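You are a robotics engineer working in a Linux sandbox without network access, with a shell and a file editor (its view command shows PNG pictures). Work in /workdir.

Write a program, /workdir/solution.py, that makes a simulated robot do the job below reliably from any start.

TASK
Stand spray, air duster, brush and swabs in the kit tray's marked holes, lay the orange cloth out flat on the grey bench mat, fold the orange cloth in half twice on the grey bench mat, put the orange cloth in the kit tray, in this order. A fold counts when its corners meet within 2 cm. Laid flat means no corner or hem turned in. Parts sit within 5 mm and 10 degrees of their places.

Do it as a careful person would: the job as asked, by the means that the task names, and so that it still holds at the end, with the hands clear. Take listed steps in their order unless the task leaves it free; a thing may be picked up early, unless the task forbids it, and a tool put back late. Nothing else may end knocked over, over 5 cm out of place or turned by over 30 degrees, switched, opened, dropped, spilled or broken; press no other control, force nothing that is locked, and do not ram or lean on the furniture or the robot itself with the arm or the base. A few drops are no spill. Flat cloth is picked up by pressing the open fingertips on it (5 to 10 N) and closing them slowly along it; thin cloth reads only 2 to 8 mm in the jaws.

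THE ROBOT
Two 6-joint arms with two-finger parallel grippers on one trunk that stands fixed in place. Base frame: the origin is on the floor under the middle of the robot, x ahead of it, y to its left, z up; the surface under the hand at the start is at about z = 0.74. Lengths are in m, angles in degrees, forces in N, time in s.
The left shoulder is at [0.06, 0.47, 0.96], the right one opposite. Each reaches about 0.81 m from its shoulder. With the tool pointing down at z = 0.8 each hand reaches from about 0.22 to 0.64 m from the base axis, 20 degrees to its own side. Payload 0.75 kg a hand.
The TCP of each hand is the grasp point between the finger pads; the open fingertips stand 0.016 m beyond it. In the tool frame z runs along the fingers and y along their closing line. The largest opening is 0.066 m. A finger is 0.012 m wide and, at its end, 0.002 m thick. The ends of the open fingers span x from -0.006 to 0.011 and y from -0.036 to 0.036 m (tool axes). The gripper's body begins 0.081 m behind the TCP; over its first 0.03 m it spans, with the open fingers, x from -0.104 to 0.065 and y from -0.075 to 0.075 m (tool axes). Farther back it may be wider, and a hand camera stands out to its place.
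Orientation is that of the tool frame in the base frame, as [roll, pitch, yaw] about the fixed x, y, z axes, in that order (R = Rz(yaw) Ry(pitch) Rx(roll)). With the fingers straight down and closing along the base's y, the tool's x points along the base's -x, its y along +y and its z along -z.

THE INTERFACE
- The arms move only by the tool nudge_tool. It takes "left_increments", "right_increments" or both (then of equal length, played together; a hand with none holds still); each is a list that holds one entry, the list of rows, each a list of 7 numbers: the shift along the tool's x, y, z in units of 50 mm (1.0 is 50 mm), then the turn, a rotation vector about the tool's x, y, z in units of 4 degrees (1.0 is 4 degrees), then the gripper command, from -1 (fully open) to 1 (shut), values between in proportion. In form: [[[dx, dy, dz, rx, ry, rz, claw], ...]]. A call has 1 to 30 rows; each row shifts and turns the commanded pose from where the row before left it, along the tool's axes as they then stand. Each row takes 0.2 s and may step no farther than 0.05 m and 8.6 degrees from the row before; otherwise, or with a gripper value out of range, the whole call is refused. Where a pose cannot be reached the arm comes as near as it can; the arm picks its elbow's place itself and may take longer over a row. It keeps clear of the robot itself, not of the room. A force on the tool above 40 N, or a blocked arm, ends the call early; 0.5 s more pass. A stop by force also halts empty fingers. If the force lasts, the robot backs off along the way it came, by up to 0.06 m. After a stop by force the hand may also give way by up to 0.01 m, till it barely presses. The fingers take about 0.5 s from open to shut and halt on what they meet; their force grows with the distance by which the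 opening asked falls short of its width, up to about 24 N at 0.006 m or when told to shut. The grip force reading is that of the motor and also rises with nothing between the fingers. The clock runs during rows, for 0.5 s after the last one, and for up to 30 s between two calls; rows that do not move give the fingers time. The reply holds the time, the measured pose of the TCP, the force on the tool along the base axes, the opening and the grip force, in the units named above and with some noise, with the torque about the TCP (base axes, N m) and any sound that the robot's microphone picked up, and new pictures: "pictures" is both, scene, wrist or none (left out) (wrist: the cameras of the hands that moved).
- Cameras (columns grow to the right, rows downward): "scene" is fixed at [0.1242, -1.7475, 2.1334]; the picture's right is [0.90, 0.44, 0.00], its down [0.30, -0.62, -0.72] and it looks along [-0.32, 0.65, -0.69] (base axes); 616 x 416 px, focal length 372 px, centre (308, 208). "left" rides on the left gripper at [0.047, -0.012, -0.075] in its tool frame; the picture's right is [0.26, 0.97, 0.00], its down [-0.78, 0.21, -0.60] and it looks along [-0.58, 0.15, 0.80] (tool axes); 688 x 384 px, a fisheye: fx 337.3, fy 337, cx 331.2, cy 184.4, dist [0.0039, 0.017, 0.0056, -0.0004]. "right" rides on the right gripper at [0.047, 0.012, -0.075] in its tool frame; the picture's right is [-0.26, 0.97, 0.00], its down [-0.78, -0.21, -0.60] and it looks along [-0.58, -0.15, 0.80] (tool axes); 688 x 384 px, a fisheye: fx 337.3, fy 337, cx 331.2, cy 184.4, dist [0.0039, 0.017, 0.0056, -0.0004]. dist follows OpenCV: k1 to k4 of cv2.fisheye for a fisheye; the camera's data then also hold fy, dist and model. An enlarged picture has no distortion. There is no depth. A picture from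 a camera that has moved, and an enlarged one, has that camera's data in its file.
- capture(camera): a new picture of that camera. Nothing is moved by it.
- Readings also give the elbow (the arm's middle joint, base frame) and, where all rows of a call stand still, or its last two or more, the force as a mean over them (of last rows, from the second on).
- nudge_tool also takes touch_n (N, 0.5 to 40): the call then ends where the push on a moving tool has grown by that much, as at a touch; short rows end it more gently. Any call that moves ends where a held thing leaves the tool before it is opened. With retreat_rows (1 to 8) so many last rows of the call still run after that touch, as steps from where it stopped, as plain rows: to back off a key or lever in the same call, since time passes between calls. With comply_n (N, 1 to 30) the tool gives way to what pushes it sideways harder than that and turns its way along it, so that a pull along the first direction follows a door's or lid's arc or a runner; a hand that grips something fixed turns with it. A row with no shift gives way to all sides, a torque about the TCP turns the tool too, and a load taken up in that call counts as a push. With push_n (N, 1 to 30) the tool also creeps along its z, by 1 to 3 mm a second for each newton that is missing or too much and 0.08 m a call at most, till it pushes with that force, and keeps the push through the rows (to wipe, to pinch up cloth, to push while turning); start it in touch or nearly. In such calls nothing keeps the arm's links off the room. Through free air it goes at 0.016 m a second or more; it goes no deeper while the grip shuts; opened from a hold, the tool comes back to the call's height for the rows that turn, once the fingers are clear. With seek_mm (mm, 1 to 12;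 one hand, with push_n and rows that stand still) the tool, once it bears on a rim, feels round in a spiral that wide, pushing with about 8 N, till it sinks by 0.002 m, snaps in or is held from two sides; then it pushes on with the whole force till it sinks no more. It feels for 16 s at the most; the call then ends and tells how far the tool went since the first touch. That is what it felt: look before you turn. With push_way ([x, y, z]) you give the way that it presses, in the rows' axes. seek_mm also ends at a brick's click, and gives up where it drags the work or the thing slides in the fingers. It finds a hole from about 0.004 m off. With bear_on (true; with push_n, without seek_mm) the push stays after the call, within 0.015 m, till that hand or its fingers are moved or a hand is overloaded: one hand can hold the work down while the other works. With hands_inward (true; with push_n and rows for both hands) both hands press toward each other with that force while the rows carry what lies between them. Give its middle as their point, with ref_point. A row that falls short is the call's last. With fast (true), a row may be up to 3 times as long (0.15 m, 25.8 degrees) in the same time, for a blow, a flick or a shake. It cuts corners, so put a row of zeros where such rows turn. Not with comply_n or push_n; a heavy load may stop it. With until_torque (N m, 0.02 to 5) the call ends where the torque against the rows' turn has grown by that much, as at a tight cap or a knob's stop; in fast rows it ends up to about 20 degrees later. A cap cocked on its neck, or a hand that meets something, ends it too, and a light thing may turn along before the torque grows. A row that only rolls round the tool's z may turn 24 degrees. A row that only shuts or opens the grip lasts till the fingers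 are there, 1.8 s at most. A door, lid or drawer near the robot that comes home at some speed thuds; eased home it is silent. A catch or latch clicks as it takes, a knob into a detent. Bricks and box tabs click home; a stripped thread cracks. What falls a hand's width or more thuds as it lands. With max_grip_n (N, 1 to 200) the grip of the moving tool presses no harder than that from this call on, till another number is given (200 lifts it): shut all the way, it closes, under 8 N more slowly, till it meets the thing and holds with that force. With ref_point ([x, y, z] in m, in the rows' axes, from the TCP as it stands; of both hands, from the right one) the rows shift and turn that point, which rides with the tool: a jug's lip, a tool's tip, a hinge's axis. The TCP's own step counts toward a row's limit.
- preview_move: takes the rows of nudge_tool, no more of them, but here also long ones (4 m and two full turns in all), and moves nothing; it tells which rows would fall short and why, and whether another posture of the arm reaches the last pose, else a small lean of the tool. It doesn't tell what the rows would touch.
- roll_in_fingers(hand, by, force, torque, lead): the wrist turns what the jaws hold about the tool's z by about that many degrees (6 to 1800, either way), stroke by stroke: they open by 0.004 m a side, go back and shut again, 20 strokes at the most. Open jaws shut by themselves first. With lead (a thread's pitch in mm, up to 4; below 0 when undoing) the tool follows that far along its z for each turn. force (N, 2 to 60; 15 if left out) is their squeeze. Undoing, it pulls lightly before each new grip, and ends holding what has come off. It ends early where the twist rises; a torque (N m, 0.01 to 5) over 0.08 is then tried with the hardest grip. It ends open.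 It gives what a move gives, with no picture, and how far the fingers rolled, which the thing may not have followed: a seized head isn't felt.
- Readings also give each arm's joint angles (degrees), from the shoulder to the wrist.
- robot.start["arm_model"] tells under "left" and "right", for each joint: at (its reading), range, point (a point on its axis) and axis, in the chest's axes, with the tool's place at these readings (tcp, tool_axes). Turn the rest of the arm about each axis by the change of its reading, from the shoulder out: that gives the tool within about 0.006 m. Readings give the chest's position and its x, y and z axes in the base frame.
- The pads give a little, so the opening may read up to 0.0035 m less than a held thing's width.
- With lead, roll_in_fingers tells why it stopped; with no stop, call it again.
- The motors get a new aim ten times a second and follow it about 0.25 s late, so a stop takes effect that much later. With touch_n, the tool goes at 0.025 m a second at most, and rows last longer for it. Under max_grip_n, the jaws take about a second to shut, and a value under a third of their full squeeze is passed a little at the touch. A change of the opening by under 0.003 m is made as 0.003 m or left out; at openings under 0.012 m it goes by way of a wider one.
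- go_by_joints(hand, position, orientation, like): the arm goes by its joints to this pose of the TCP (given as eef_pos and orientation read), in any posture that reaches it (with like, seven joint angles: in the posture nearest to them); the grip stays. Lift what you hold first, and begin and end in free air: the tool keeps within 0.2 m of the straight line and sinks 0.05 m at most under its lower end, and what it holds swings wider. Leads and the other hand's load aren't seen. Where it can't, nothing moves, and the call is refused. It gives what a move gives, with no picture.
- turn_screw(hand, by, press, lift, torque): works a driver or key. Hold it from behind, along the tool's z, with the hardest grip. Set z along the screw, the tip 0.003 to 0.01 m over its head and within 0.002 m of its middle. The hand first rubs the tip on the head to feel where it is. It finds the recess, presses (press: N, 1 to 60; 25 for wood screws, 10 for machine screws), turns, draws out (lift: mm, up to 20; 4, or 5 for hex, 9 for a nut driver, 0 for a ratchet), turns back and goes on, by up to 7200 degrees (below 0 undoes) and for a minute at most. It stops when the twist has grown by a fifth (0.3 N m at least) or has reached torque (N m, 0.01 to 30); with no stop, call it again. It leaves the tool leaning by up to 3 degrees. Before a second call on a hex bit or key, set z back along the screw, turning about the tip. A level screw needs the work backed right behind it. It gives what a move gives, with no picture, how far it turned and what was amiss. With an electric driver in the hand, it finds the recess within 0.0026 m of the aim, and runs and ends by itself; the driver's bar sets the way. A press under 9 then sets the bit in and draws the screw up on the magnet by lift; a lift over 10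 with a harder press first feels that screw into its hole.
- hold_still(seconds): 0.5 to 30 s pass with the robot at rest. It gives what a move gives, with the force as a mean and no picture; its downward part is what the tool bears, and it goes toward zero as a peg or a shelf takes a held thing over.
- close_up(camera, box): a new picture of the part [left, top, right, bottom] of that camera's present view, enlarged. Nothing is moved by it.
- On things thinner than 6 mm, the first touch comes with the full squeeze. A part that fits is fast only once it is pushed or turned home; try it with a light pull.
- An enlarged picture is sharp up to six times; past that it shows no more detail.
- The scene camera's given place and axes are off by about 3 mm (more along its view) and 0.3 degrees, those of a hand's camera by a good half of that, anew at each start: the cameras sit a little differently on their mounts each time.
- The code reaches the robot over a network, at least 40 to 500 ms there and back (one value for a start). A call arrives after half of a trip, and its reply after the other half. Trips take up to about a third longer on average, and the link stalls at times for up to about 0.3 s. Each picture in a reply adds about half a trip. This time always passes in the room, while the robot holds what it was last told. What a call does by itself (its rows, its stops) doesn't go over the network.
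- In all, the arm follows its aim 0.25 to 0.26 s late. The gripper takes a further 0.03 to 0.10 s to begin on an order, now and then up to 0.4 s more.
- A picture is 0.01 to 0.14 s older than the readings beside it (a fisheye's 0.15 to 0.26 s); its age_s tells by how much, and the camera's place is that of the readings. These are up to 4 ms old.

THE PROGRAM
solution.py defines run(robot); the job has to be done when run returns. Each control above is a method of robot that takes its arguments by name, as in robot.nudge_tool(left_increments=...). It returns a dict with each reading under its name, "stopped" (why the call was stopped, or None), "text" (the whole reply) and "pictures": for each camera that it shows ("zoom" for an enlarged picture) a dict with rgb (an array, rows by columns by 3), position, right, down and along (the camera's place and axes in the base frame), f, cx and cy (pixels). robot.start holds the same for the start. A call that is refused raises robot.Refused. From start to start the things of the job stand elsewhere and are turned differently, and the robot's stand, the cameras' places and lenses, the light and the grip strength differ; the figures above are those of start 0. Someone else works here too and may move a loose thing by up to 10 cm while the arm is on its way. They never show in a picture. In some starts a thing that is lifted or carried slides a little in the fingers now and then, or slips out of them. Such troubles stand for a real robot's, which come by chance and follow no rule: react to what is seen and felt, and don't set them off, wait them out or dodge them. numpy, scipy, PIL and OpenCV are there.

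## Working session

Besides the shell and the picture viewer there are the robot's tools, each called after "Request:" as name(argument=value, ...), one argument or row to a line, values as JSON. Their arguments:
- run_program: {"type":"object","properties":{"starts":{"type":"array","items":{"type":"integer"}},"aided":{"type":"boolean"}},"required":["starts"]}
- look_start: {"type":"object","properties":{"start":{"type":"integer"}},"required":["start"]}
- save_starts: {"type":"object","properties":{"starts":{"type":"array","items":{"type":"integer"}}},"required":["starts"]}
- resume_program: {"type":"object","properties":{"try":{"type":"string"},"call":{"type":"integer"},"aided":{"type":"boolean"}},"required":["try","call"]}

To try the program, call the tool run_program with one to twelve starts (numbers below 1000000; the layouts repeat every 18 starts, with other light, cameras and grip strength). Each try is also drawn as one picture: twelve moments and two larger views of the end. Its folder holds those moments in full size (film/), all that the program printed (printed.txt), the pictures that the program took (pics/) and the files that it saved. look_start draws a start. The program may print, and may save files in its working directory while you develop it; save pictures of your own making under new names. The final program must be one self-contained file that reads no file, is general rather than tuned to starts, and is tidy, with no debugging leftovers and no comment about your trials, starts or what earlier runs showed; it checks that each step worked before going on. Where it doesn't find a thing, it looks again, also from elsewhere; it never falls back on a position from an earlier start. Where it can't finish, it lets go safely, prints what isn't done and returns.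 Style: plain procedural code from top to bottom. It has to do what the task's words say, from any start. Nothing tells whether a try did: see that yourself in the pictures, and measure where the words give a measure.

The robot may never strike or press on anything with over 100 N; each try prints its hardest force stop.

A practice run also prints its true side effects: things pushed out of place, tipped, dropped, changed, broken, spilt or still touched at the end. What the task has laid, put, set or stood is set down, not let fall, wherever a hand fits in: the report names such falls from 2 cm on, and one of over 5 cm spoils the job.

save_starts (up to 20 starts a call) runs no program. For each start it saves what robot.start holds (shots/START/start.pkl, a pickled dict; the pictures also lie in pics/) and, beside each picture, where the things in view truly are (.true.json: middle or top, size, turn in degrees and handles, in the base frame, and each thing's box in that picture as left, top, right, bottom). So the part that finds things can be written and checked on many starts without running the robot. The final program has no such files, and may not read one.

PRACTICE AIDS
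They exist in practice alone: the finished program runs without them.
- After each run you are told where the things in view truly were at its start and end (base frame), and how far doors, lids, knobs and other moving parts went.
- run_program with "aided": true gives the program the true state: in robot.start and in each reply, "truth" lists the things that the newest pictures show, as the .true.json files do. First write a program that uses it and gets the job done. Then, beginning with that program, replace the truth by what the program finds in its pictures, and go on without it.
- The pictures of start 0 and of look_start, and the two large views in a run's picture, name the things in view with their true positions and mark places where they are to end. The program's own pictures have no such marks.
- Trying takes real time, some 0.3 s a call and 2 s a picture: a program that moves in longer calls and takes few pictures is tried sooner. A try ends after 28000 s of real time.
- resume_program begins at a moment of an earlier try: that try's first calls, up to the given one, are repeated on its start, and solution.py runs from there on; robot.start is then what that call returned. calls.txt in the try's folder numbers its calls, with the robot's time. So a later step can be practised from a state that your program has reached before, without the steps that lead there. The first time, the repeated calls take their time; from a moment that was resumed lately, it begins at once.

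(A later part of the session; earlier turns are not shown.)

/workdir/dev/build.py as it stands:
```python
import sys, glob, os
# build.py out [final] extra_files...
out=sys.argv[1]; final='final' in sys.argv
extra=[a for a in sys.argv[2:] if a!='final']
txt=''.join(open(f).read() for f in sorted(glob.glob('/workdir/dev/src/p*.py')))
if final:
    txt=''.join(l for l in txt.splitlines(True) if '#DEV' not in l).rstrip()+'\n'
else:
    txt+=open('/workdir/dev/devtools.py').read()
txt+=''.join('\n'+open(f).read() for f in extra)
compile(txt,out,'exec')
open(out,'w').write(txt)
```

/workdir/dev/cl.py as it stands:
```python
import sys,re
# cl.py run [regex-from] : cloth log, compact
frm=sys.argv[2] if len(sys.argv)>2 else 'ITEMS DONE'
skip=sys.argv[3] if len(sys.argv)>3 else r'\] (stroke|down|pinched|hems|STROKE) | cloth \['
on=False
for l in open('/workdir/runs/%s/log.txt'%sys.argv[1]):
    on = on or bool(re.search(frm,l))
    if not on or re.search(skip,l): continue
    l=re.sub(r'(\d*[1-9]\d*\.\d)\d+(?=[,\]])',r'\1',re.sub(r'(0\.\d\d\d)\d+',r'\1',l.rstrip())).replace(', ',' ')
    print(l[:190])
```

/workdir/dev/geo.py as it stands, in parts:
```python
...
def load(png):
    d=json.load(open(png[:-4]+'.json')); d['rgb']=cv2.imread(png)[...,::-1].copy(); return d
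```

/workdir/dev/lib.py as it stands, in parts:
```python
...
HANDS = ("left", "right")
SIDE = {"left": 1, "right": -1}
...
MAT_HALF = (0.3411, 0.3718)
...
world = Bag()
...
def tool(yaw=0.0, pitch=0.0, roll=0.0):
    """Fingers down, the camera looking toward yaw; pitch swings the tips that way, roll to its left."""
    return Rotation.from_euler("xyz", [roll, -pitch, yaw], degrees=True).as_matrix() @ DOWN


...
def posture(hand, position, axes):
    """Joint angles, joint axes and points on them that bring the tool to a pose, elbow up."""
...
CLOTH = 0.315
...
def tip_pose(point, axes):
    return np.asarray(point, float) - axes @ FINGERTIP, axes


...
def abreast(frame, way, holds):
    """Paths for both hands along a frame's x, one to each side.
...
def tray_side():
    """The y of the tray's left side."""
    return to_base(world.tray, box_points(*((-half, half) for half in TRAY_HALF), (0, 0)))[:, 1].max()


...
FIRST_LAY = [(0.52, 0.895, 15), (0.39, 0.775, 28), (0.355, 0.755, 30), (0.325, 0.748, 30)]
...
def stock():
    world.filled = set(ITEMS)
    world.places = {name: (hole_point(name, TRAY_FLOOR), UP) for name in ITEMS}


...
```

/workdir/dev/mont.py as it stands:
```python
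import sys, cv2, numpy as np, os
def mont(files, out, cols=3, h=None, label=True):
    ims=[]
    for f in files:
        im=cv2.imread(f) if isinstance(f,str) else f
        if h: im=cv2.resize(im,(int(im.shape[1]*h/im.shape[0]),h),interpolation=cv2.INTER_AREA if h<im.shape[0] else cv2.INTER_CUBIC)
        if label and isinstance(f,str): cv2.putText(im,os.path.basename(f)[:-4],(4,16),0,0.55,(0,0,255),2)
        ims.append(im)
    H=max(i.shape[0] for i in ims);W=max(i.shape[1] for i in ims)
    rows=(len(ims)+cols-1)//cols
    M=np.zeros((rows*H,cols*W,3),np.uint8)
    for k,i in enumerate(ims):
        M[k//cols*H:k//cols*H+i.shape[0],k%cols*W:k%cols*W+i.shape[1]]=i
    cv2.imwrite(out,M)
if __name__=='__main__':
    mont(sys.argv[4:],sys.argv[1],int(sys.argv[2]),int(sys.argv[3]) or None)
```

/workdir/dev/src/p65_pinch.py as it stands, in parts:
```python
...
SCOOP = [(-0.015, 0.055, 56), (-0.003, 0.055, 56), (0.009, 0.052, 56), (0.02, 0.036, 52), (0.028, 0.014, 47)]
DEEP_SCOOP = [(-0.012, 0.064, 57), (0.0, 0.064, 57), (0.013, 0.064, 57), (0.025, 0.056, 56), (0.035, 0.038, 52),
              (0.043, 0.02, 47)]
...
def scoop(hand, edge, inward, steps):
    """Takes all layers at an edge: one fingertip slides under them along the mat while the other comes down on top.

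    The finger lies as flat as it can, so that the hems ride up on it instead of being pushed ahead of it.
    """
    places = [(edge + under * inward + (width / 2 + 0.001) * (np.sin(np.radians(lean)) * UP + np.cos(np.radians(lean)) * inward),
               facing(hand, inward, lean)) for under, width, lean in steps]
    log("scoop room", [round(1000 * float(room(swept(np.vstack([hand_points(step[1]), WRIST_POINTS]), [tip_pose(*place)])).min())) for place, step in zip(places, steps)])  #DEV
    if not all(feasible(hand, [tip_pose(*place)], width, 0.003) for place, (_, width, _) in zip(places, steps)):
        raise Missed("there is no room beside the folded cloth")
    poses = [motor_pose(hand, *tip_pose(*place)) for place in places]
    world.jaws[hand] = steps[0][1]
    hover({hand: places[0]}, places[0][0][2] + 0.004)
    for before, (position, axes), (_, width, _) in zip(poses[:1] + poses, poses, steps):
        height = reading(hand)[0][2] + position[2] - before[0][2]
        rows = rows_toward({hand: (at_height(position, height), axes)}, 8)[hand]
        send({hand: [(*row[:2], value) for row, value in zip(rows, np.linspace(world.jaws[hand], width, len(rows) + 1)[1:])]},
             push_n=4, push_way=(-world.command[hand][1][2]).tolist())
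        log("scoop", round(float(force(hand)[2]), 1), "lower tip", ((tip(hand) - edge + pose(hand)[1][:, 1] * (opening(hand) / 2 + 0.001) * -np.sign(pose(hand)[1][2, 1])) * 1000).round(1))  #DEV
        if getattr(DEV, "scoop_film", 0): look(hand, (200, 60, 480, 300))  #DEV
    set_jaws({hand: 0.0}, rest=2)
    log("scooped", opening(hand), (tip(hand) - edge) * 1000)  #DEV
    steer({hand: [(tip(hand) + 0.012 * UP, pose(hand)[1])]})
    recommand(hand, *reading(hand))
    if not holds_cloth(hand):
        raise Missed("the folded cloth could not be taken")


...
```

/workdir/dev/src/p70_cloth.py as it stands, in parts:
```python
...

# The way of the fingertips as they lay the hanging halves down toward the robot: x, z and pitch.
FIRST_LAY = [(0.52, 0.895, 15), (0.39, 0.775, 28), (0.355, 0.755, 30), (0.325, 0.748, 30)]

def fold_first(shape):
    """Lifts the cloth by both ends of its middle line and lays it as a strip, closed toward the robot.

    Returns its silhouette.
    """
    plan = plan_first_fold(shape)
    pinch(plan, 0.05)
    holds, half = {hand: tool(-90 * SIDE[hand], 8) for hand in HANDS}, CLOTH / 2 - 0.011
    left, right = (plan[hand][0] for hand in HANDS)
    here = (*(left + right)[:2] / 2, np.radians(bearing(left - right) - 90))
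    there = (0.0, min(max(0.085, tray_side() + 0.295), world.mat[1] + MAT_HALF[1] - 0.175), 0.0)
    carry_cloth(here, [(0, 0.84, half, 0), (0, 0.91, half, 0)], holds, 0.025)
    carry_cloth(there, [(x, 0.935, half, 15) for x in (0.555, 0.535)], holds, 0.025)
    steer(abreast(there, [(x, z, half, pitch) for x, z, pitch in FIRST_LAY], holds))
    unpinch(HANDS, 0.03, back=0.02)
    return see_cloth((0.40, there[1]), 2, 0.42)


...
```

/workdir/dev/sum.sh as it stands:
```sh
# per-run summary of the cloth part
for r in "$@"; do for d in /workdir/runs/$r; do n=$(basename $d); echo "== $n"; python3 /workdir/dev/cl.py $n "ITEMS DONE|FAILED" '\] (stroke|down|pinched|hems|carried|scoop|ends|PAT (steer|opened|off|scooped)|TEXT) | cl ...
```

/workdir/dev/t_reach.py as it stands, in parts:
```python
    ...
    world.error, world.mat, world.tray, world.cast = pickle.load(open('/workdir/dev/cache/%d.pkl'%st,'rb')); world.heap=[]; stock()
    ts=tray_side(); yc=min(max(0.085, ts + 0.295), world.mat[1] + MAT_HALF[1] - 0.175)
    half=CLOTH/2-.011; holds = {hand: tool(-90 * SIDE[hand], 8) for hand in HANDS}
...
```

```bash
cd /workdir/dev && cat > t_r2.py <<'EOF'
from off import *
for st in (12,2,1,16,11):
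    world.error, world.mat, world.tray, world.cast = pickle.load(open('/workdir/dev/cache/%d.pkl'%st,'rb')); world.heap=[]; stock()
    ts=tray_side(); yc=min(max(0.085, ts + 0.30), world.mat[1] + MAT_HALF[1] - 0.175)
    half=CLOTH/2-.011; holds = {hand: tool(-90 * SIDE[hand], 8) for hand in HANDS}
    print(st, 'yc %.3f'%yc)
    for inward in (8,0,-10,20):
      holds = {hand: tool(-90 * SIDE[hand], inward) for hand in HANDS}
      for p in (0,10,20,30,40):
        P=abreast((0,yc,0),[(x,z,half,p) for x,z,_ in [(0.455,0.835,0)]+FIRST_LAY[1:]],holds)
        A=[posture('left',*tip_pose(*g)).angles for g in P['left']]
        print('  in',inward,'pitch',p,'J5',[round(a[4]) for a in A],'J4',[round(a[3]) for a in A],'J6',[round(a[5]) for a in A])
EOF
python3 t_r2.py | head -110 | grep -v "in -10\|in 0"
```

```text
12 yc 0.051
  in 8 pitch 0 J5 [58, 42, 35, 31] J4 [-8, -10, -11, -11] J6 [62, 60, 59, 57]
  in 8 pitch 10 J5 [45, 30, 23, 20] J4 [-1, 0, 3, 5] J6 [57, 50, 45, 39]
  in 8 pitch 20 J5 [32, 19, 15, 14] J4 [10, 24, 38, 49] J6 [46, 26, 9, -7]
  in 8 pitch 30 J5 [23, 17, 18, 20] J4 [34, 71, 88, 94] J6 [23, -22, -44, -55]
  in 8 pitch 40 J5 [21, 26, 29, 32] J4 [75, 105, 110, 110] J6 [-19, -58, -70, -75]
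  in 20 pitch 0 J5 [51, 35, 28, 24] J4 [-23, -31, -36, -41] J6 [77, 83, 87, 90]
  in 20 pitch 10 J5 [37, 21, 15, 11] J4 [-21, -32, -42, -53] J6 [78, 85, 93, 101]
  in 20 pitch 20 J5 [23, 7, 3, 6] J4 [-18, -38, -122, -176] J6 [77, 92, 173, -137]
  in 20 pitch 30 J5 [8, 8, 16, 20] J4 [-6, 158, 157, 154] J6 [67, -103, -107, -108]
  in 20 pitch 40 J5 [8, 24, 31, 35] J4 [136, 152, 151, 147] J6 [-75, -98, -102, -104]
2 yc 0.085
  in 8 pitch 0 J5 [56, 40, 33, 29] J4 [-8, -10, -12, -13] J6 [66, 65, 64, 62]
  in 8 pitch 10 J5 [43, 27, 21, 17] J4 [-3, -1, 0, 3] J6 [62, 56, 51, 45]
  in 8 pitch 20 J5 [30, 16, 12, 11] J4 [8, 23, 42, 59] J6 [52, 31, 8, -14]
  in 8 pitch 30 J5 [19, 14, 17, 19] J4 [33, 83, 103, 108] J6 [27, -31, -56, -66]
  in 8 pitch 40 J5 [17, 25, 30, 33] J4 [83, 117, 121, 120] J6 [-24, -67, -78, -83]
  in 20 pitch 0 J5 [50, 35, 28, 24] J4 [-24, -32, -39, -45] J6 [82, 89, 94, 98]
  in 20 pitch 10 J5 [37, 21, 15, 11] J4 [-24, -37, -50, -65] J6 [84, 95, 106, 118]
  in 20 pitch 20 J5 [23, 7, 6, 9] J4 [-24, -60, -129, -161] J6 [86, 119, -176, -147]
  in 20 pitch 30 J5 [8, 10, 18, 23] J4 [-28, 179, 171, 165] J6 [92, -120, -116, -115]
  in 20 pitch 40 J5 [8, 26, 34, 39] J4 [165, 163, 160, 156] J6 [-100, -105, -107, -109]
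1 yc 0.124
  in 8 pitch 0 J5 [55, 39, 32, 27] J4 [-9, -11, -13, -15] J6 [71, 71, 71, 70]
  in 8 pitch 10 J5 [41, 25, 18, 14] J4 [-4, -4, -4, -2] J6 [68, 64, 60, 55]
  in 8 pitch 20 J5 [28, 13, 8, 7] J4 [5, 20, 48, 79] J6 [59, 39, 6, -28]
  in 8 pitch 30 J5 [16, 11, 16, 20] J4 [30, 101, 122, 126] J6 [34, -44, -70, -79]
  in 8 pitch 40 J5 [14, 25, 32, 35] J4 [95, 131, 134, 132] J6 [-32, -77, -86, -91]
  in 20 pitch 0 J5 [51, 35, 29, 25] J4 [-25, -33, -41, -47] J6 [87, 96, 102, 107]
  in 20 pitch 10 J5 [37, 22, 16, 13] J4 [-26, -41, -57, -74] J6 [91, 105, 119, 134]
  in 20 pitch 20 J5 [23, 10, 10, 12] J4 [-30, -75, -126, -150] J6 [98, 140, -172, -151]
  in 20 pitch 30 J5 [9, 13, 21, 26] J4 [-51, -163, -176, 177] J6 [120, -132, -122, -120]
  in 20 pitch 40 J5 [10, 29, 38, 44] J4 [-166, 175, 170, 165] J6 [-123, -110, -111, -112]
16 yc 0.173
  in 8 pitch 0 J5 [54, 37, 30, 26] J4 [-9, -12, -15, -17] J6 [78, 79, 80, 80]
  in 8 pitch 10 J5 [40, 23, 16, 12] J4 [-7, -9, -11, -11] J6 [76, 75, 75, 73]
  in 8 pitch 20 J5 [26, 9, 3, 5] J4 [-1, 8, 61, 128] J6 [71, 58, 2, -69]
  in 8 pitch 30 J5 [12, 9, 17, 22] J4 [20, 133, 147, 148] J6 [51, -69, -87, -93]
  in 8 pitch 40 J5 [10, 26, 35, 40] J4 [118, 149, 150, 147] J6 [-48, -87, -94, -99]
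  in 20 pitch 0 J5 [52, 37, 30, 26] J4 [-25, -34, -41, -48] J6 [94, 104, 111, 117]
  in 20 pitch 10 J5 [39, 24, 19, 16] J4 [-29, -45, -61, -77] J6 [100, 117, 132, 147]
  in 20 pitch 20 J5 [25, 14, 14, 17] J4 [-37, -81, -117, -137] J6 [111, 154, -171, -153]
  in 20 pitch 30 J5 [13, 17, 25, 31] J4 [-65, -145, -161, -169] J6 [141, -140, -127, -122]
  in 20 pitch 40 J5 [14, 32, 42, 50] J4 [-140, -170, -176, 179] J6 [-142, -115, -112, -112]
11 yc 0.221
  in 8 pitch 0 J5 [54, 37, 30, 25] J4 [-10, -13, -16, -18] J6 [85, 87, 89, 90]
  in 8 pitch 10 J5 [40, 23, 15, 11] J4 [-9, -14, -19, -25] J6 [85, 88, 92, 96]
  in 8 pitch 20 J5 [25, 8, 2, 6] J4 [-8, -17, -127, -178] J6 [85, 91, -161, -113]
  in 8 pitch 30 J5 [10, 9, 19, 25] J4 [-3, 170, 170, 168] J6 [80, -96, -99, -101]
  in 8 pitch 40 J5 [7, 28, 38, 46] J4 [158, 167, 166, 163] J6 [-81, -95, -99, -102]
  in 20 pitch 0 J5 [54, 38, 32, 28] J4 [-25, -33, -40, -46] J6 [101, 111, 118, 124]
  in 20 pitch 10 J5 [41, 27, 22, 19] J4 [-30, -46, -60, -73] J6 [108, 126, 141, 154]
  in 20 pitch 20 J5 [28, 18, 18, 20] J4 [-41, -78, -106, -123] J6 [121, 161, -171, -154]
  in 20 pitch 30 J5 [18, 21, 28, 33] J4 [-69, -129, -146, -154] J6 [152, -146, -129, -122]
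  in 20 pitch 40 J5 [18, 35, 45, 54] J4 [-122, -155, -162, -166] J6 [-152, -118, -112, -109]
```

```bash
cd /workdir && python3 - <<'EOF'
p='dev/src/p65_pinch.py'; s=open(p).read()
s=s.replace("DEEP_SCOOP = [(-0.012, 0.064, 57), (0.0, 0.064, 57),","DEEP_SCOOP = [(-0.011, 0.064, 47), (0.001, 0.064, 52),")
s=s.replace("width, 0.003) for place","width, 0.005) for place")
open(p,'w').write(s)
p='dev/src/p70_cloth.py'; s=open(p).read()
s=s.replace("tray_side() + 0.295","tray_side() + 0.3")
s=s.replace('''# The way of the fingertips as they lay the hanging halves down toward the robot: x, z and pitch.
FIRST_LAY = [(0.52, 0.895, 15), (0.39, 0.775, 28), (0.355, 0.755, 30), (0.325, 0.748, 30)]''',
'''# The way of the fingertips as they lay the hanging halves down toward the robot: x, z and the pitch of each hand.
FIRST_LAY = [(0.52, 0.895, 15), (0.39, 0.775, (14, 28)), (0.355, 0.755, (8, 30)), (0.325, 0.748, (3, 30))]''')
open(p,'w').write(s)
p='dev/t_reach.py'; s=open(p).read()
s=s.replace("ts + 0.295","ts + 0.3")
open(p,'w').write(s)
EOF
python3 dev/build.py solution.py && cd dev && python3 t_reach.py | grep "ts\|lay left\|scoop right"
```

```text
1 ts -0.176 yc 0.124
  lay left [23, 26, 30, 5, 6, 8] lean [0, 0, 0, 0, 0, 0] room [219, 239, 254, 107, 81, 60]
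  scoop right [21, 24, 23, 22, 21, 19] room [16, 23, 20, 25, 34, 45]
11 ts -0.079 yc 0.221
  lay left [27, 30, 33, 5, 3, 6] lean [0, 0, 0, 2, 0, 0] room [215, 235, 250, 110, 81, 60]
  scoop right [17, 15, 14, 12, 10, 9] room [15, 17, 13, 20, 30, 42]
15 ts -0.073 yc 0.227
  lay left [27, 30, 33, 5, 3, 6] lean [0, 0, 0, 2, 0, 0] room [268, 288, 265, 110, 81, 60]
  scoop right [16, 15, 13, 11, 10, 8] room [16, 23, 32, 42, 49, 53]
16 ts -0.127 yc 0.173
  lay left [26, 29, 33, 3, 4, 7] lean [0, 0, 0, 0, 0, 0] room [220, 240, 255, 107, 81, 60]
  scoop right [19, 20, 19, 17, 16, 16] room [15, 22, 21, 25, 35, 46]
12 ts -0.278 yc 0.051
  lay left [18, 21, 25, 10, 11, 13] lean [0, 0, 0, 0, 0, 0] room [275, 295, 265, 107, 81, 60]
  scoop right [25, 28, 27, 26, 26, 22] room [43, 51, 61, 71, 77, 82]
7 ts -0.184 yc 0.116
  lay left [23, 26, 30, 5, 6, 9] lean [0, 0, 0, 0, 0, 0] room [314, 297, 265, 107, 81, 60]
  scoop right [21, 24, 23, 22, 22, 19] room [16, 23, 32, 43, 49, 53]
2 ts -0.230 yc 0.085
  lay left [21, 24, 28, 7, 8, 10] lean [0, 0, 0, 0, 0, 0] room [224, 244, 259, 107, 81, 60]
  scoop right [23, 26, 25, 24, 24, 21] room [31, 29, 27, 28, 36, 50]
```

Request:
run_program(
  starts=[0,11,2,3,5,9,15,16],
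  aided=true,
)

```text
start 0: the program ran to its end; ended at 571 s after 428 calls; force stops 0; side effects: none; picture: runs/117_start0/film.png
truly, at the start (base frame, m): screen spray bottle middle [0.547, 0.112, 0.795], turned 65.0 degrees; air duster can middle [0.482, 0.249, 0.802], turned -32.0 degrees; keyboard brush middle [0.28, 0.198, 0.788], turned -90.0 degrees; swab tube middle [0.412, 0.275, 0.783], turned 47.0 degrees; orange cloth middle [0.438, -0.013, 0.761], its own corners [[0.341, 0.014, 0.764], [0.435, -0.032, 0.743], [0.41, -0.093, 0.793], [0.514, 0.125, 0.743]], 30% lying open; grey bench mat top [0.484, -0.048, 0.74], turned -90.0 degrees; kit tray top [0.315, -0.29, 0.744], turned -90.0 degrees; kit tray middle [0.355, -0.29, 0.757], turned -90.0 degrees
truly, at the end (base frame, m): screen spray bottle middle [0.47, -0.213, 0.799], turned 35.0 degrees; air duster can middle [0.473, -0.268, 0.806], turned -120.0 degrees; keyboard brush middle [0.473, -0.321, 0.792], turned -101.0 degrees; swab tube middle [0.471, -0.37, 0.787], turned 100.0 degrees; orange cloth middle [0.316, -0.29, 0.76], its own corners [[0.371, -0.36, 0.747], [0.372, -0.36, 0.757], [0.368, -0.369, 0.747], [0.386, -0.366, 0.773]], 25% lying open; grey bench mat top [0.484, -0.048, 0.74], turned -90.0 degrees; kit tray top [0.315, -0.29, 0.744], turned -90.0 degrees; kit tray middle [0.355, -0.29, 0.757], turned -90.0 degrees; key cap middle [0.315, -0.527, 0.757], turned -90.0 degrees; key cap middle [0.275, -0.527, 0.757], turned 0.0 degrees; key cap middle [0.355, -0.527, 0.757], turned -90.0 degrees; key cap middle [0.395, -0.527, 0.757], turned -90.0 degrees; key cap middle [0.435, -0.527, 0.757], turned -90.0 degrees; key cap middle [0.315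, -0.565, 0.757], turned -90.0 degrees; key cap middle [0.275, -0.565, 0.757], turned -90.0 degrees; key cap middle [0.355, -0.565, 0.757], turned 0.0 degrees

start 11: the program ran to its end; ended at 693 s after 520 calls; force stops 0; side effects: none; picture: runs/117_start11/film.png
truly, at the start (base frame, m): screen spray bottle middle [0.29, 0.302, 0.795], turned -54.0 degrees; air duster can middle [0.367, 0.264, 0.802], turned 29.0 degrees; keyboard brush middle [0.23, 0.274, 0.788], turned -114.0 degrees; swab tube middle [0.468, 0.357, 0.783], turned -91.0 degrees; orange cloth middle [0.372, 0.11, 0.762], its own corners [[0.272, 0.152, 0.75], [0.363, 0.085, 0.743], [0.35, 0.027, 0.777], [0.44, 0.232, 0.742]], 30% lying open; grey bench mat top [0.484, 0.052, 0.74], turned -90.0 degrees; kit tray top [0.315, -0.19, 0.744], turned -90.0 degrees; kit tray middle [0.355, -0.19, 0.757], turned -90.0 degrees; key cap middle [0.355, -0.427, 0.757], turned -90.0 degrees
truly, at the end (base frame, m): screen spray bottle middle [0.471, -0.112, 0.799], turned -154.0 degrees; air duster can middle [0.47, -0.169, 0.806], turned -163.0 degrees; keyboard brush middle [0.47, -0.22, 0.792], turned -125.0 degrees; swab tube middle [0.473, -0.271, 0.787], turned -148.0 degrees; orange cloth middle [0.317, -0.189, 0.76], its own corners [[0.375, -0.262, 0.747], [0.384, -0.27, 0.751], [0.375, -0.282, 0.759], [0.378, -0.262, 0.772]], 26% lying open; grey bench mat top [0.484, 0.052, 0.74], turned -90.0 degrees; kit tray top [0.315, -0.19, 0.744], turned -90.0 degrees; key cap middle [0.315, -0.427, 0.757], turned -90.0 degrees; key cap middle [0.355, -0.427, 0.757], turned -90.0 degrees; key cap middle [0.275, -0.427, 0.757], turned 0.0 degrees; key cap middle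 [0.395, -0.427, 0.757], turned -90.0 degrees; kit tray middle [0.355, -0.19, 0.757], turned -90.0 degrees; key cap middle [0.315, -0.465, 0.757], turned -90.0 degrees; key cap middle [0.435, -0.427, 0.757], turned -90.0 degrees; key cap middle [0.355, -0.465, 0.757], turned 0.0 degrees; key cap middle [0.275, -0.465, 0.757], turned -90.0 degrees

start 2: the program ran to its end; ended at 604 s after 418 calls; force stops 0; side effects: none; picture: runs/117_start2/film.png
truly, at the start (base frame, m): screen spray bottle middle [0.261, 0.141, 0.795], turned -70.0 degrees; air duster can middle [0.38, 0.087, 0.802], turned -111.0 degrees; keyboard brush middle [0.254, 0.094, 0.788], turned -100.0 degrees; swab tube middle [0.447, 0.199, 0.783], turned 81.0 degrees; orange cloth middle [0.44, -0.045, 0.759], its own corners [[0.348, -0.002, 0.768], [0.431, -0.07, 0.743], [0.466, -0.198, 0.763], [0.496, 0.08, 0.743]], 35% lying open; grey bench mat top [0.484, -0.098, 0.74], turned -90.0 degrees; kit tray top [0.315, -0.34, 0.744], turned -90.0 degrees; kit tray middle [0.355, -0.34, 0.757], turned -90.0 degrees
truly, at the end (base frame, m): screen spray bottle middle [0.47, -0.262, 0.799], turned -81.0 degrees; air duster can middle [0.471, -0.318, 0.806], turned -96.0 degrees; keyboard brush middle [0.471, -0.373, 0.792], turned -141.0 degrees; swab tube middle [0.471, -0.419, 0.787], turned 110.0 degrees; orange cloth middle [0.312, -0.34, 0.76], its own corners [[0.371, -0.413, 0.747], [0.386, -0.414, 0.762], [0.384, -0.424, 0.768], [0.383, -0.404, 0.773]], 26% lying open; grey bench mat top [0.484, -0.098, 0.74], turned -90.0 degrees; kit tray top [0.315, -0.34, 0.744], turned -90.0 degrees; kit tray middle [0.355, -0.34, 0.757], turned -90.0 degrees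; key cap middle [0.315, -0.577, 0.757], turned -90.0 degrees; key cap middle [0.355, -0.577, 0.757], turned -90.0 degrees; key cap middle [0.275, -0.577, 0.757], turned 0.0 degrees; key cap middle [0.395, -0.577, 0.757], turned -90.0 degrees; key cap middle [0.435, -0.577, 0.757], turned -90.0 degrees; key cap middle [0.315, -0.615, 0.757], turned -90.0 degrees; key cap middle [0.355, -0.615, 0.757], turned 0.0 degrees; key cap middle [0.275, -0.615, 0.757], turned -90.0 degrees

start 3: the program ran to its end; ended at 585 s after 413 calls; force stops 0; side effects: none; picture: runs/117_start3/film.png
truly, at the start (base frame, m): screen spray bottle middle [0.25, 0.086, 0.795], turned -34.0 degrees; air duster can middle [0.247, 0.177, 0.802], turned -113.0 degrees; keyboard brush middle [0.245, 0.243, 0.788], turned -92.0 degrees; swab tube middle [0.631, 0.269, 0.783], turned -39.0 degrees; orange cloth middle [0.429, 0.0, 0.76], its own corners [[0.332, 0.03, 0.766], [0.433, -0.022, 0.743], [0.466, -0.143, 0.743], [0.5, 0.121, 0.743]], 32% lying open; grey bench mat top [0.534, -0.048, 0.74], turned -90.0 degrees; kit tray top [0.365, -0.29, 0.744], turned -90.0 degrees; kit tray middle [0.405, -0.29, 0.757], turned -90.0 degrees; key cap middle [0.365, -0.527, 0.757], turned -90.0 degrees; key cap middle [0.405, -0.527, 0.757], turned -90.0 degrees; key cap middle [0.325, -0.527, 0.757], turned 0.0 degrees; key cap middle [0.445, -0.527, 0.757], turned -90.0 degrees
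truly, at the end (base frame, m): screen spray bottle middle [0.521, -0.212, 0.799], turned -90.0 degrees; air duster can middle [0.52, -0.268, 0.806], turned -142.0 degrees; keyboard brush middle [0.523, -0.323, 0.792], turned -148.0 degrees; swab tube middle [0.522, -0.368, 0.787], turned -59.0 degrees; orange cloth middle [0.361, -0.281, 0.759], its own corners [[0.426, -0.359, 0.766], [0.429, -0.342, 0.747], [0.429, -0.359, 0.747], [0.432, -0.373, 0.754]], 26% lying open; grey bench mat top [0.534, -0.048, 0.74], turned -90.0 degrees; kit tray top [0.365, -0.29, 0.744], turned -90.0 degrees; kit tray middle [0.405, -0.29, 0.757], turned -90.0 degrees; key cap middle [0.325, -0.527, 0.757], turned 0.0 degrees; key cap middle [0.365, -0.527, 0.757], turned -90.0 degrees; key cap middle [0.405, -0.527, 0.757], turned -90.0 degrees; key cap middle [0.445, -0.527, 0.757], turned -90.0 degrees; key cap middle [0.325, -0.565, 0.757], turned -90.0 degrees; key cap middle [0.365, -0.565, 0.757], turned -90.0 degrees; key cap middle [0.405, -0.565, 0.757], turned 0.0 degrees; key cap middle [0.485, -0.527, 0.757], turned -90.0 degrees

start 5: the program ran to its end; ended at 586 s after 435 calls; force stops 0; side effects: none; picture: runs/117_start5/film.png
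truly, at the start (base frame, m): screen spray bottle middle [0.263, 0.243, 0.795], turned 3.0 degrees; air duster can middle [0.406, 0.273, 0.802], turned 51.0 degrees; keyboard brush middle [0.341, 0.184, 0.788], turned -61.0 degrees; swab tube middle [0.375, 0.339, 0.783], turned 74.0 degrees; orange cloth middle [0.377, 0.043, 0.76], its own corners [[0.286, 0.101, 0.75], [0.356, 0.019, 0.742], [0.391, -0.102, 0.743], [0.456, 0.156, 0.743]], 34% lying open; grey bench mat top [0.484, 0.002, 0.74], turned -90.0 degrees; kit tray top [0.315, -0.24, 0.744], turned -90.0 degrees; kit tray middle [0.355, -0.24, 0.757], turned -90.0 degrees
truly, at the end (base frame, m): screen spray bottle middle [0.473, -0.163, 0.799], turned -55.0 degrees; air duster can middle [0.473, -0.219, 0.806], turned -10.0 degrees; keyboard brush middle [0.472, -0.271, 0.792], turned -38.0 degrees; swab tube middle [0.47, -0.319, 0.787], turned -24.0 degrees; orange cloth middle [0.314, -0.237, 0.76], its own corners [[0.373, -0.315, 0.747], [0.374, -0.322, 0.751], [0.372, -0.334, 0.753], [0.373, -0.315, 0.766]], 26% lying open; grey bench mat top [0.484, 0.002, 0.74], turned -90.0 degrees; kit tray top [0.315, -0.24, 0.744], turned -90.0 degrees; kit tray middle [0.355, -0.24, 0.757], turned -90.0 degrees; key cap middle [0.315, -0.477, 0.757], turned -90.0 degrees; key cap middle [0.355, -0.477, 0.757], turned -90.0 degrees; key cap middle [0.275, -0.477, 0.757], turned 0.0 degrees; key cap middle [0.395, -0.477, 0.757], turned -90.0 degrees; key cap middle [0.435, -0.477, 0.757], turned -90.0 degrees; key cap middle [0.315, -0.515, 0.757], turned -90.0 degrees; key cap middle [0.355, -0.515, 0.757], turned 0.0 degrees; key cap middle [0.275, -0.515, 0.757], turned -90.0 degrees

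start 9: the program ran to its end; ended at 789 s after 543 calls; force stops 1, the hardest at 41 N; side effects: none; picture: runs/117_start9/film.png
truly, at the start (base frame, m): screen spray bottle middle [0.466, 0.182, 0.795], turned -77.0 degrees; air duster can middle [0.426, 0.121, 0.802], turned -93.0 degrees; keyboard brush middle [0.298, 0.14, 0.788], turned -81.0 degrees; swab tube middle [0.715, 0.263, 0.783], turned -104.0 degrees; orange cloth middle [0.527, -0.023, 0.759], its own corners [[0.425, -0.002, 0.769], [0.529, -0.041, 0.743], [0.587, -0.159, 0.743], [0.575, 0.112, 0.743]], 35% lying open; grey bench mat top [0.584, -0.048, 0.74], turned -90.0 degrees; kit tray top [0.415, -0.29, 0.744], turned -90.0 degrees; kit tray middle [0.455, -0.29, 0.757], turned -90.0 degrees
truly, at the end (base frame, m): screen spray bottle middle [0.571, -0.212, 0.799], turned -11.0 degrees; air duster can middle [0.571, -0.269, 0.806], turned -60.0 degrees; keyboard brush middle [0.571, -0.322, 0.792], turned -72.0 degrees; swab tube middle [0.572, -0.37, 0.787], turned -163.0 degrees; orange cloth middle [0.386, 0.042, 0.758], its own corners [[0.461, 0.076, 0.755], [0.45, 0.067, 0.743], [0.389, -0.007, 0.743], [0.456, -0.036, 0.745]], 27% lying open; grey bench mat top [0.584, -0.048, 0.74], turned -90.0 degrees; kit tray top [0.415, -0.29, 0.744], turned -90.0 degrees; kit tray middle [0.455, -0.29, 0.757], turned -90.0 degrees; key cap middle [0.375, -0.527, 0.757], turned 0.0 degrees; key cap middle [0.415, -0.527, 0.757], turned -90.0 degrees; key cap middle [0.455, -0.527, 0.757], turned -90.0 degrees; key cap middle [0.375, -0.565, 0.757], turned -90.0 degrees; key cap middle [0.415, -0.565, 0.757], turned -90.0 degrees; key cap middle [0.495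, -0.527, 0.757], turned -90.0 degrees; key cap middle [0.455, -0.565, 0.757], turned 0.0 degrees; key cap middle [0.375, -0.603, 0.757], turned -90.0 degrees
Stopped because the orange cloth could not be laid out flat. Not done: lay the cloth out flat; fold it twice; put it in the kit tray.

start 15: the program ran to its end; ended at 934 s after 554 calls; force stops 0; side effects: none; picture: runs/117_start15/film.png
truly, at the start (base frame, m): screen spray bottle middle [0.586, 0.384, 0.795], turned 99.0 degrees; air duster can middle [0.646, 0.276, 0.802], turned -20.0 degrees; keyboard brush middle [0.421, 0.257, 0.788], turned -70.0 degrees; swab tube middle [0.287, 0.373, 0.783], turned 10.0 degrees; orange cloth middle [0.393, 0.093, 0.761], its own corners [[0.308, 0.158, 0.745], [0.378, 0.067, 0.743], [0.352, 0.034, 0.775], [0.463, 0.199, 0.743]], 29% lying open; grey bench mat top [0.534, 0.052, 0.74], turned -90.0 degrees; kit tray top [0.365, -0.19, 0.744], turned -90.0 degrees; kit tray middle [0.405, -0.19, 0.757], turned -90.0 degrees; key cap middle [0.325, -0.427, 0.757], turned 0.0 degrees; key cap middle [0.365, -0.427, 0.757], turned -90.0 degrees; key cap middle [0.405, -0.427, 0.757], turned -90.0 degrees; key cap middle [0.445, -0.427, 0.757], turned -90.0 degrees; key cap middle [0.325, -0.465, 0.757], turned -90.0 degrees; key cap middle [0.365, -0.465, 0.757], turned -90.0 degrees
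truly, at the end (base frame, m): screen spray bottle middle [0.52, -0.112, 0.799], turned -72.0 degrees; air duster can middle [0.52, -0.169, 0.806], turned -87.0 degrees; keyboard brush middle [0.519, -0.221, 0.792], turned 112.0 degrees; swab tube middle [0.52, -0.269, 0.787], turned -72.0 degrees; orange cloth middle [0.434, 0.149, 0.747], its own corners [[0.298, 0.307, 0.743], [0.297, -0.007, 0.743], [0.563, -0.005, 0.743], [0.57, 0.306, 0.743]], 87% lying open; grey bench mat top [0.534, 0.052, 0.74], turned -90.0 degrees; kit tray top [0.363, -0.19, 0.744], turned -90.0 degrees; key cap middle [0.325, -0.427, 0.757], turned 0.0 degrees; key cap middle [0.365, -0.427, 0.757], turned -90.0 degrees; key cap middle [0.405, -0.427, 0.757], turned -90.0 degrees; key cap middle [0.325, -0.465, 0.757], turned -90.0 degrees; key cap middle [0.365, -0.465, 0.757], turned -90.0 degrees; key cap middle [0.445, -0.427, 0.757], turned -90.0 degrees; key cap middle [0.405, -0.465, 0.757], turned 0.0 degrees; kit tray middle [0.403, -0.19, 0.757], turned -90.0 degrees; key cap middle [0.325, -0.503, 0.757], turned -90.0 degrees
Stopped because the orange cloth could not be laid out flat. Not done: lay the cloth out flat; fold it twice; put it in the kit tray.

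start 16: the program ran to its end; ended at 881 s after 645 calls; force stops 0; side effects: none; picture: runs/117_start16/film.png
truly, at the start (base frame, m): screen spray bottle middle [0.397, 0.301, 0.795], turned -101.0 degrees; air duster can middle [0.396, 0.239, 0.802], turned 99.0 degrees; keyboard brush middle [0.376, 0.172, 0.788], turned -50.0 degrees; swab tube middle [0.233, 0.231, 0.783], turned 39.0 degrees; orange cloth middle [0.414, 0.042, 0.759], its own corners [[0.312, 0.064, 0.768], [0.415, 0.025, 0.743], [0.481, -0.082, 0.745], [0.461, 0.175, 0.743]], 35% lying open; grey bench mat top [0.484, 0.002, 0.74], turned -90.0 degrees; kit tray top [0.315, -0.24, 0.744], turned -90.0 degrees; kit tray middle [0.355, -0.24, 0.757], turned -90.0 degrees; key cap middle [0.315, -0.477, 0.757], turned -90.0 degrees; key cap middle [0.355, -0.477, 0.757], turned -90.0 degrees; key cap middle [0.275, -0.477, 0.757], turned 0.0 degrees; key cap middle [0.395, -0.477, 0.757], turned -90.0 degrees
truly, at the end (base frame, m): screen spray bottle middle [0.473, -0.163, 0.799], turned 166.0 degrees; air duster can middle [0.471, -0.217, 0.806], turned 29.0 degrees; keyboard brush middle [0.472, -0.273, 0.792], turned -38.0 degrees; swab tube middle [0.47, -0.322, 0.787], turned 33.0 degrees; orange cloth middle [0.316, -0.252, 0.759], its own corners [[0.354, -0.322, 0.747], [0.381, -0.317, 0.782], [0.382, -0.334, 0.773], [0.386, -0.333, 0.769]], 25% lying open; grey bench mat top [0.484, 0.002, 0.74], turned -90.0 degrees; kit tray top [0.316, -0.24, 0.744], turned -90.0 degrees; kit tray middle [0.356, -0.24, 0.757], turned -90.0 degrees; key cap middle [0.315, -0.477, 0.757], turned -90.0 degrees; key cap middle [0.275, -0.477, 0.757], turned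 0.0 degrees; key cap middle [0.355, -0.477, 0.757], turned -90.0 degrees; key cap middle [0.395, -0.477, 0.757], turned -90.0 degrees; key cap middle [0.315, -0.515, 0.757], turned -90.0 degrees; key cap middle [0.435, -0.477, 0.757], turned -90.0 degrees; key cap middle [0.275, -0.515, 0.757], turned -90.0 degrees; key cap middle [0.355, -0.515, 0.757], turned 0.0 degrees
```

```bash
cd /workdir && sh dev/sum.sh "117_*" | grep -v "STRIP.*ORDER.*zzz" | cut -c1-200
```

```text
== 117_start0
[248 286] ITEMS DONE
0.30 0.76 0.97 S 1.00 S 1.02 [316 406] FLAT
[345 454] SEEN cover 0.51 mid [396 117] sides [148 318 154 312] diag [343 355] bends [64 71 74 81] dent 1 bulge 7 turn 0
[345 454] FOLDED1 True
[345 454] STRIP upper-lower right [1 3 5] left [2 6 5] ORDER [0 1 2 3]
[345 454] STRIP upper-lower right [1 3 5] left [2 6 5] ORDER [0 1 2 3]
[355 476] scooped 0.009 [-2.2 -39.0 5.0]
[366 486] flap [32.0 31.0 31.0 31.0 32.0 32.0 19.0 18.0 18.0 17.0 17.0 16.0]
[385 510] SEEN cover 0.28 mid [398 17] sides [145 170 154 161] diag [223 223] bends [60 85 64 66] dent 5 bulge 10 turn -1
[385 510] PAT mat K [469 -56 750] x [-1 -1 2 1] y [7 10 -18 0] z [3 8 8 19] SPREAD 28 0.28 0.776 
[386 510] FOLDED2 True True
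[397 532] scooped 0.016 [0.208 54.0 8.8]
[427 569] SEEN cover 0.27 mid [321 -295] sides [150 154 158 160] diag [218 222] bends [77 72 60 52] dent 3 bulge 12 turn -3
[427 569] PAT end K [376 -371 756] x [-3 -2 -6 12] y [4 4 -5 -2] z [7 17 7 33] SPREAD 18 0.25 0.793 
[427 569] END
== 117_start11
[272 328] ITEMS DONE
0.29 0.74 [321 400] MISSED out of reach
0.64 0.82 0.95 S 1.02 [396 517] FLAT
[434 576] SEEN cover 0.51 mid [393 219] sides [156 311 151 314] diag [349 348] bends [71 72 73 84] dent 2 bulge 4 turn 0
[434 576] FOLDED1 True
[434 576] STRIP upper-lower right [0 0 7] left [4 4 5] ORDER [0 1 2 3]
[434 576] STRIP upper-lower right [0 0 7] left [4 4 5] ORDER [0 1 2 3]
[444 600] scooped 0.008 [-1.1 -35.4 1.7]
[455 610] flap [33.0 32.0 33.0 33.0 33.0 33.0 30.0 31.0 31.0 31.0 32.0 32.0]
[474 635] SEEN cover 0.27 mid [393 134] sides [156 155 157 143] diag [219 212] bends [58 53 57 59] dent 2 bulge 10 turn -2
[474 635] PAT mat K [462 60 754] x [6 6 -6 -7] y [2 1 -11 8] z [3 11 18 25] SPREAD 19 0.28 0.772 
[475 635] FOLDED2 True True
[486 658] scooped 0.015 [1.5 55.1 8.9]
[517 690] SEEN cover 0.27 mid [314 -188] sides [143 171 154 149] diag [217 219] bends [73 67 50 52] dent 1 bulge 10 turn -3
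[517 690] PAT end K [372 -270 757] x [-3 6 -3 0] y [7 -1 -13 7] z [7 11 19 32] SPREAD 20 0.26 0.794 
[517 690] END
== 117_start15
[310 405] ITEMS DONE
0.28 0.76 0.84 F 0.81 0.85 0.94 S 1.00 0.87 0.87 0.88 S 0.93 0.77 0.89 [552 930] FAILED the orange cloth could not be laid out flat
== 117_start16
[249 294] ITEMS DONE
0.34 0.87 S 0.98 S 0.99 S 1.02 [329 404] FLAT
[365 454] SEEN cover 0.51 mid [397 167] sides [153 318 146 315] diag [351 349] bends [85 79 73 70] dent 0 bulge 7 turn -1
[365 454] FOLDED1 True
[365 454] STRIP upper-lower right [4 -9 4] left [2 -1 7] ORDER [1 2 3 0]
[365 454] STRIP upper-lower right [4 -9 4] left [2 -1 7] ORDER [1 2 3 0]
[375 481] scooped 0.007 [-3.2 -36.2 5.0]
[386 491] flap [32.0 31.0 30.0 30.0 29.0 29.0 31.0 31.0 31.0 31.0 30.0 30.0]
[404 514] SEEN cover 0.27 mid [395 83] sides [153 157 157 149] diag [219 217] bends [69 57 63 64] dent 1 bulge 7 turn -3
[404 514] PAT mat K [463 7 753] x [2 7 -2 -8] y [7 0 -11 4] z [3 8 16 24] SPREAD 18 0.27 0.773 
[405 514] FOLDED2 True True
[416 537] scooped 0.008 [-2.6 56.1 6.6]
[446 567] SEEN cover 0.33 mid [327 -206] sides [122 266 163 163] diag [287 213] bends [67 73 75 17] dent 0 bulge 20 turn 8
[446 567] PAT end K [387 -262 751] x [9 -8 -3 1] y [156 -52 -63 -41] z [3 7 14 19] SPREAD 218 0.31 0.793 
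[449 570] SEEN cover 0.30 mid [327 -225] sides [74 234 159 199] diag [266 217] bends [59 74 40 60] dent 12 bulge 36 turn 1 PART
[452 573] SEEN cover 0.31 mid [328 -217] sides [123 232 159 155] diag [254 218] bends [71 73 41 46] dent 3 bulge 34 turn 0
[471 602] MISSED the cloth could not be pinched
[475 608] SEEN cover 0.30 mid [335 -208] sides [102 213 158 176] diag [245 218] bends [60 72 65 52] dent 8 bulge 36 turn 6 PART
[478 611] SEEN cover 0.32 mid [336 -207] sides [135 210 159 156] diag [247 218] bends [73 65 73 27] dent 7 bulge 38 turn 6
[492 652] SEEN cover 0.69 mid [366 95] sides [114 293 291 316] diag [348 361] bends [54 69 73 75] dent 13 bulge 36 turn -27
[509 694] SEEN cover 0.97 mid [467 98] sides [299 311 293 313] diag [434 427] bends [78 67 88 79] dent 7 bulge 10 turn 1
S [526 713] SEEN cover 1.02 mid [403 101] sides [315 317 311 313] diag [444 443] bends [79 78 76 80] dent 5 bulge 9 turn 3
[526 713] FLAT
[562 768] SEEN cover 0.51 mid [397 170] sides [154 318 145 320] diag [352 352] bends [78 80 75 92] dent 1 bulge 7 turn -2
[562 768] FOLDED1 True
[562 768] STRIP upper-lower right [5 -1 9] left [1 3 7] ORDER [0 3 2 1]
[562 768] STRIP upper-lower right [5 -1 9] left [1 3 7] ORDER [0 3 2 1]
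[572 790] scooped 0.010 [-1.1 -33.5 5.2]
[583 800] flap [28.0 28.0 29.0 29.0 30.0 30.0 25.0 25.0 25.0 25.0 25.0 24.0]
[602 825] SEEN cover 0.26 mid [394 89] sides [157 150 155 148] diag [220 212] bends [57 54 56 57] dent 2 bulge 8 turn -5
[602 825] PAT mat K [461 10 753] x [1 6 -3 -3] y [0 -1 -6 7] z [3 13 14 21] SPREAD 13 0.26 0.774 
[603 825] FOLDED2 True True
[614 848] scooped 0.011 [-3.2 58.2 7.4]
[644 878] SEEN cover 0.26 mid [323 -250] sides [160 162 153 142] diag [215 222] bends [75 74 62 58] dent 2 bulge 8 turn -1
[644 878] PAT end K [379 -327 768] x [-22 10 6 5] y [4 -6 -7 10] z [7 29 33 42] SPREAD 33 0.25 0.782 
[644 878] END
== 117_start2
[221 265] ITEMS DONE
0.35 0.84 0.82 0.95 S 1.02 [303 422] FLAT
[335 478] SEEN cover 0.51 mid [391 88] sides [156 316 151 315] diag [345 356] bends [75 73 74 81] dent 3 bulge 6 turn -2
[335 478] FOLDED1 True
[335 478] STRIP upper-lower right [2 1 12] left [0 -1 6] ORDER [0 1 2 3]
[335 478] STRIP upper-lower right [2 1 12] left [0 -1 6] ORDER [0 1 2 3]
[345 504] scooped 0.007 [-2.0 -33.9 5.6]
[356 514] flap [30.0 29.0 29.0 29.0 29.0 29.0 27.0 27.0 26.0 26.0 25.0 25.0]
[375 543] SEEN cover 0.26 mid [389 2] sides [154 160 153 150] diag [218 218] bends [66 71 62 71] dent 0 bulge 9 turn -4
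[375 543] PAT mat K [458 -77 753] x [1 4 -2 -4] y [1 2 -8 5] z [3 13 14 22] SPREAD 13 0.27 0.772 
[376 543] FOLDED2 True True
[387 566] scooped 0.010 [6.6 53.4 5.8]
[417 601] SEEN cover 0.27 mid [312 -341] sides [157 167 158 152] diag [220 228] bends [73 77 76 55] dent 3 bulge 8 turn 1
[417 601] PAT end K [379 -418 762] x [-10 5 3 2] y [1 0 -10 10] z [7 22 28 33] SPREAD 20 0.26 0.79 
[417 601] END
== 117_start3
[221 268] ITEMS DONE
0.32 0.85 0.93 0.94 S 1.03 [302 419] FLAT
[332 469] SEEN cover 0.53 mid [394 118] sides [157 318 155 316] diag [352 353] bends [91 80 73 77] dent 2 bulge 6 turn 1
[332 469] FOLDED1 True
[332 469] STRIP upper-lower right [2 -5 6] left [3 -3 5] ORDER [1 2 3 0]
[332 469] STRIP upper-lower right [2 -5 6] left [3 -3 5] ORDER [1 2 3 0]
[342 491] scooped 0.007 [-0.425 -34.8 5.4]
[353 502] flap [31.0 30.0 30.0 30.0 29.0 28.0 33.0 33.0 33.0 34.0 34.0 34.0]
[371 527] SEEN cover 0.27 mid [396 29] sides [155 160 161 147] diag [222 218] bends [70 79 56 60] dent 2 bulge 9 turn 0
[371 527] PAT mat K [468 -44 754] x [2 4 0 -6] y [6 2 -12 3] z [3 9 16 27] SPREAD 18 0.27 0.772 
[372 527] FOLDED2 True True
[383 551] scooped 0.008 [5.7 50.9 9.3]
[412 582] SEEN cover 0.28 mid [366 -282] sides [146 175 161 157] diag [227 225] bends [73 70 70 62] dent 3 bulge 8 turn 0
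[412 582] PAT end K [432 -359 754] x [0 0 3 -3] y [16 -1 -15 -1] z [7 7 14 26] SPREAD 31 0.26 0.781 
[412 582] END
== 117_start5
[246 277] ITEMS DONE
0.32 0.71 0.89 S 0.94 S 1.02 [320 404] FLAT
[352 459] SEEN cover 0.52 mid [394 170] sides [154 317 152 315] diag [347 355] bends [75 73 76 85] dent 2 bulge 6 turn -1
[352 459] FOLDED1 True
[352 459] STRIP upper-lower right [5 0 5] left [3 5 6] ORDER [0 1 2 3]
[352 459] STRIP upper-lower right [5 0 5] left [3 5 6] ORDER [0 1 2 3]
[362 480] scooped 0.009 [-0.412 -36.1 3.8]
[373 489] flap [26.0 27.0 27.0 28.0 29.0 29.0 22.0 22.0 21.0 21.0 20.0 19.0]
[391 511] SEEN cover 0.27 mid [393 79] sides [151 160 157 154] diag [223 218] bends [59 70 67 73] dent 1 bulge 7 turn -2
[391 511] PAT mat K [463 5 752] x [0 4 -1 -4] y [2 2 -10 6] z [3 8 14 24] SPREAD 16 0.26 0.776 
[392 511] FOLDED2 True True
[403 534] scooped 0.015 [0.340 55.4 9.8]
[434 584] SEEN cover 0.27 mid [314 -238] sides [149 174 157 153] diag [222 225] bends [76 72 68 58] dent 3 bulge 6 turn -9
[434 584] PAT end K [370 -325 754] x [0 1 -1 0] y [6 -1 -12 6] z [7 11 13 26] SPREAD 19 0.26 0.782 
[434 584] END
== 117_start9
[244 282] ITEMS DONE
0.35 0.35 0.97 S 1.02 0.95 S 1.01 S 1.04 [328 421] FLAT
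[361 473] SEEN cover 0.51 mid [395 121] sides [140 317 154 314] diag [349 347] bends [75 70 71 73] dent 0 bulge 10 turn 1
[361 473] FOLDED1 True
[361 473] STRIP upper-lower right [2 -1 5] left [2 -1 5] ORDER [1 2 3 0]
[361 473] STRIP upper-lower right [2 -1 5] left [2 -1 5] ORDER [1 2 3 0]
[371 496] scooped 0.005 [3.7 -32.5 6.9]
[382 506] flap [29.0 29.0 29.0 29.0 29.0 29.0 30.0 30.0 31.0 31.0 31.0 31.0]
[401 530] SEEN cover 0.27 mid [403 42] sides [159 154 158 150] diag [220 220] bends [79 79 59 65] dent 1 bulge 7 turn 4
[401 530] PAT mat K [474 -29 754] x [-5 -3 10 -2] y [-5 -6 -2 14] z [3 8 20 25] SPREAD 20 0.27 0.772 
[402 530] FOLDED2 True True
[413 553] scooped 0.011 [-9.9 57.3 7.5]
[422 561] STOP stopped in row 2 (right hand): the arm was blocked; the commanded pose is now the measured one
[422 562] MISSED stopped in row 2 (right hand): the arm was blocked; the commanded pose is now the measured one
[427 568] SEEN cover 0.26 mid [409 -71] sides [150 156 154 144] diag [208 219] bends [71 76 71 56] dent 4 bulge 17 turn -28
F [439 594] SEEN cover 0.24 mid [391 24] sides [116 157 142 148] diag [198 201] bends [66 46 56 57] dent 8 bulge 23 turn -28
[449 612] STOP stopped in row 11 (left hand): the arm was blocked; the commanded pose is now the measured one
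[449 614] MISSED stopped in row 11 (left hand): the arm was blocked; the commanded pose is now the measured one
[450 614] STOP stopped in row 3 (left hand): the arm was blocked (arm near the other arm); the commanded pose is now the measured one
[455 623] SEEN cover 0.20 mid [356 77] sides [146 109 141 153] diag [216 166] bends [76 71 62 78] dent 7 bulge 14 turn 22
F [471 652] SEEN cover 0.23 mid [393 64] sides [156 120 133 139] diag [208 178] bends [69 54 28 64] dent 1 bulge 30 turn 11
F [488 681] SEEN cover 0.24 mid [408 53] sides [159 107 127 155] diag [201 183] bends [67 41 21 71] dent 1 bulge 28 turn 1
[496 708] STOP stopped in row 7 (left hand): the force on the tool passed its limit at 41 N (the readings are from after the stop); the commanded pose
[496 710] MISSED stopped in row 7 (left hand): the force on the tool passed its limit at 41 N (the readings are from after the stop); the commanded po
[502 721] SEEN cover 0.22 mid [413 28] sides [152 113 116 155] diag [189 186] bends [84 38 67 63] dent 8 bulge 23 turn 2
F [518 754] SEEN cover 0.23 mid [421 39] sides [155 136 118 154] diag [220 175] bends [83 43 58 68] dent 9 bulge 25 turn 7
[534 774] STOP stopped in row 6 (right hand): the arm was blocked; the commanded pose is now the measured one
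[534 776] MISSED stopped in row 6 (right hand): the arm was blocked; the commanded pose is now the measured one
[540 785] SEEN cover 0.28 mid [395 32] sides [152 163 136 169] diag [250 185] bends [70 75 65 47] dent 4 bulge 16 turn 0
[540 785] FAILED the orange cloth could not be laid out flat
```

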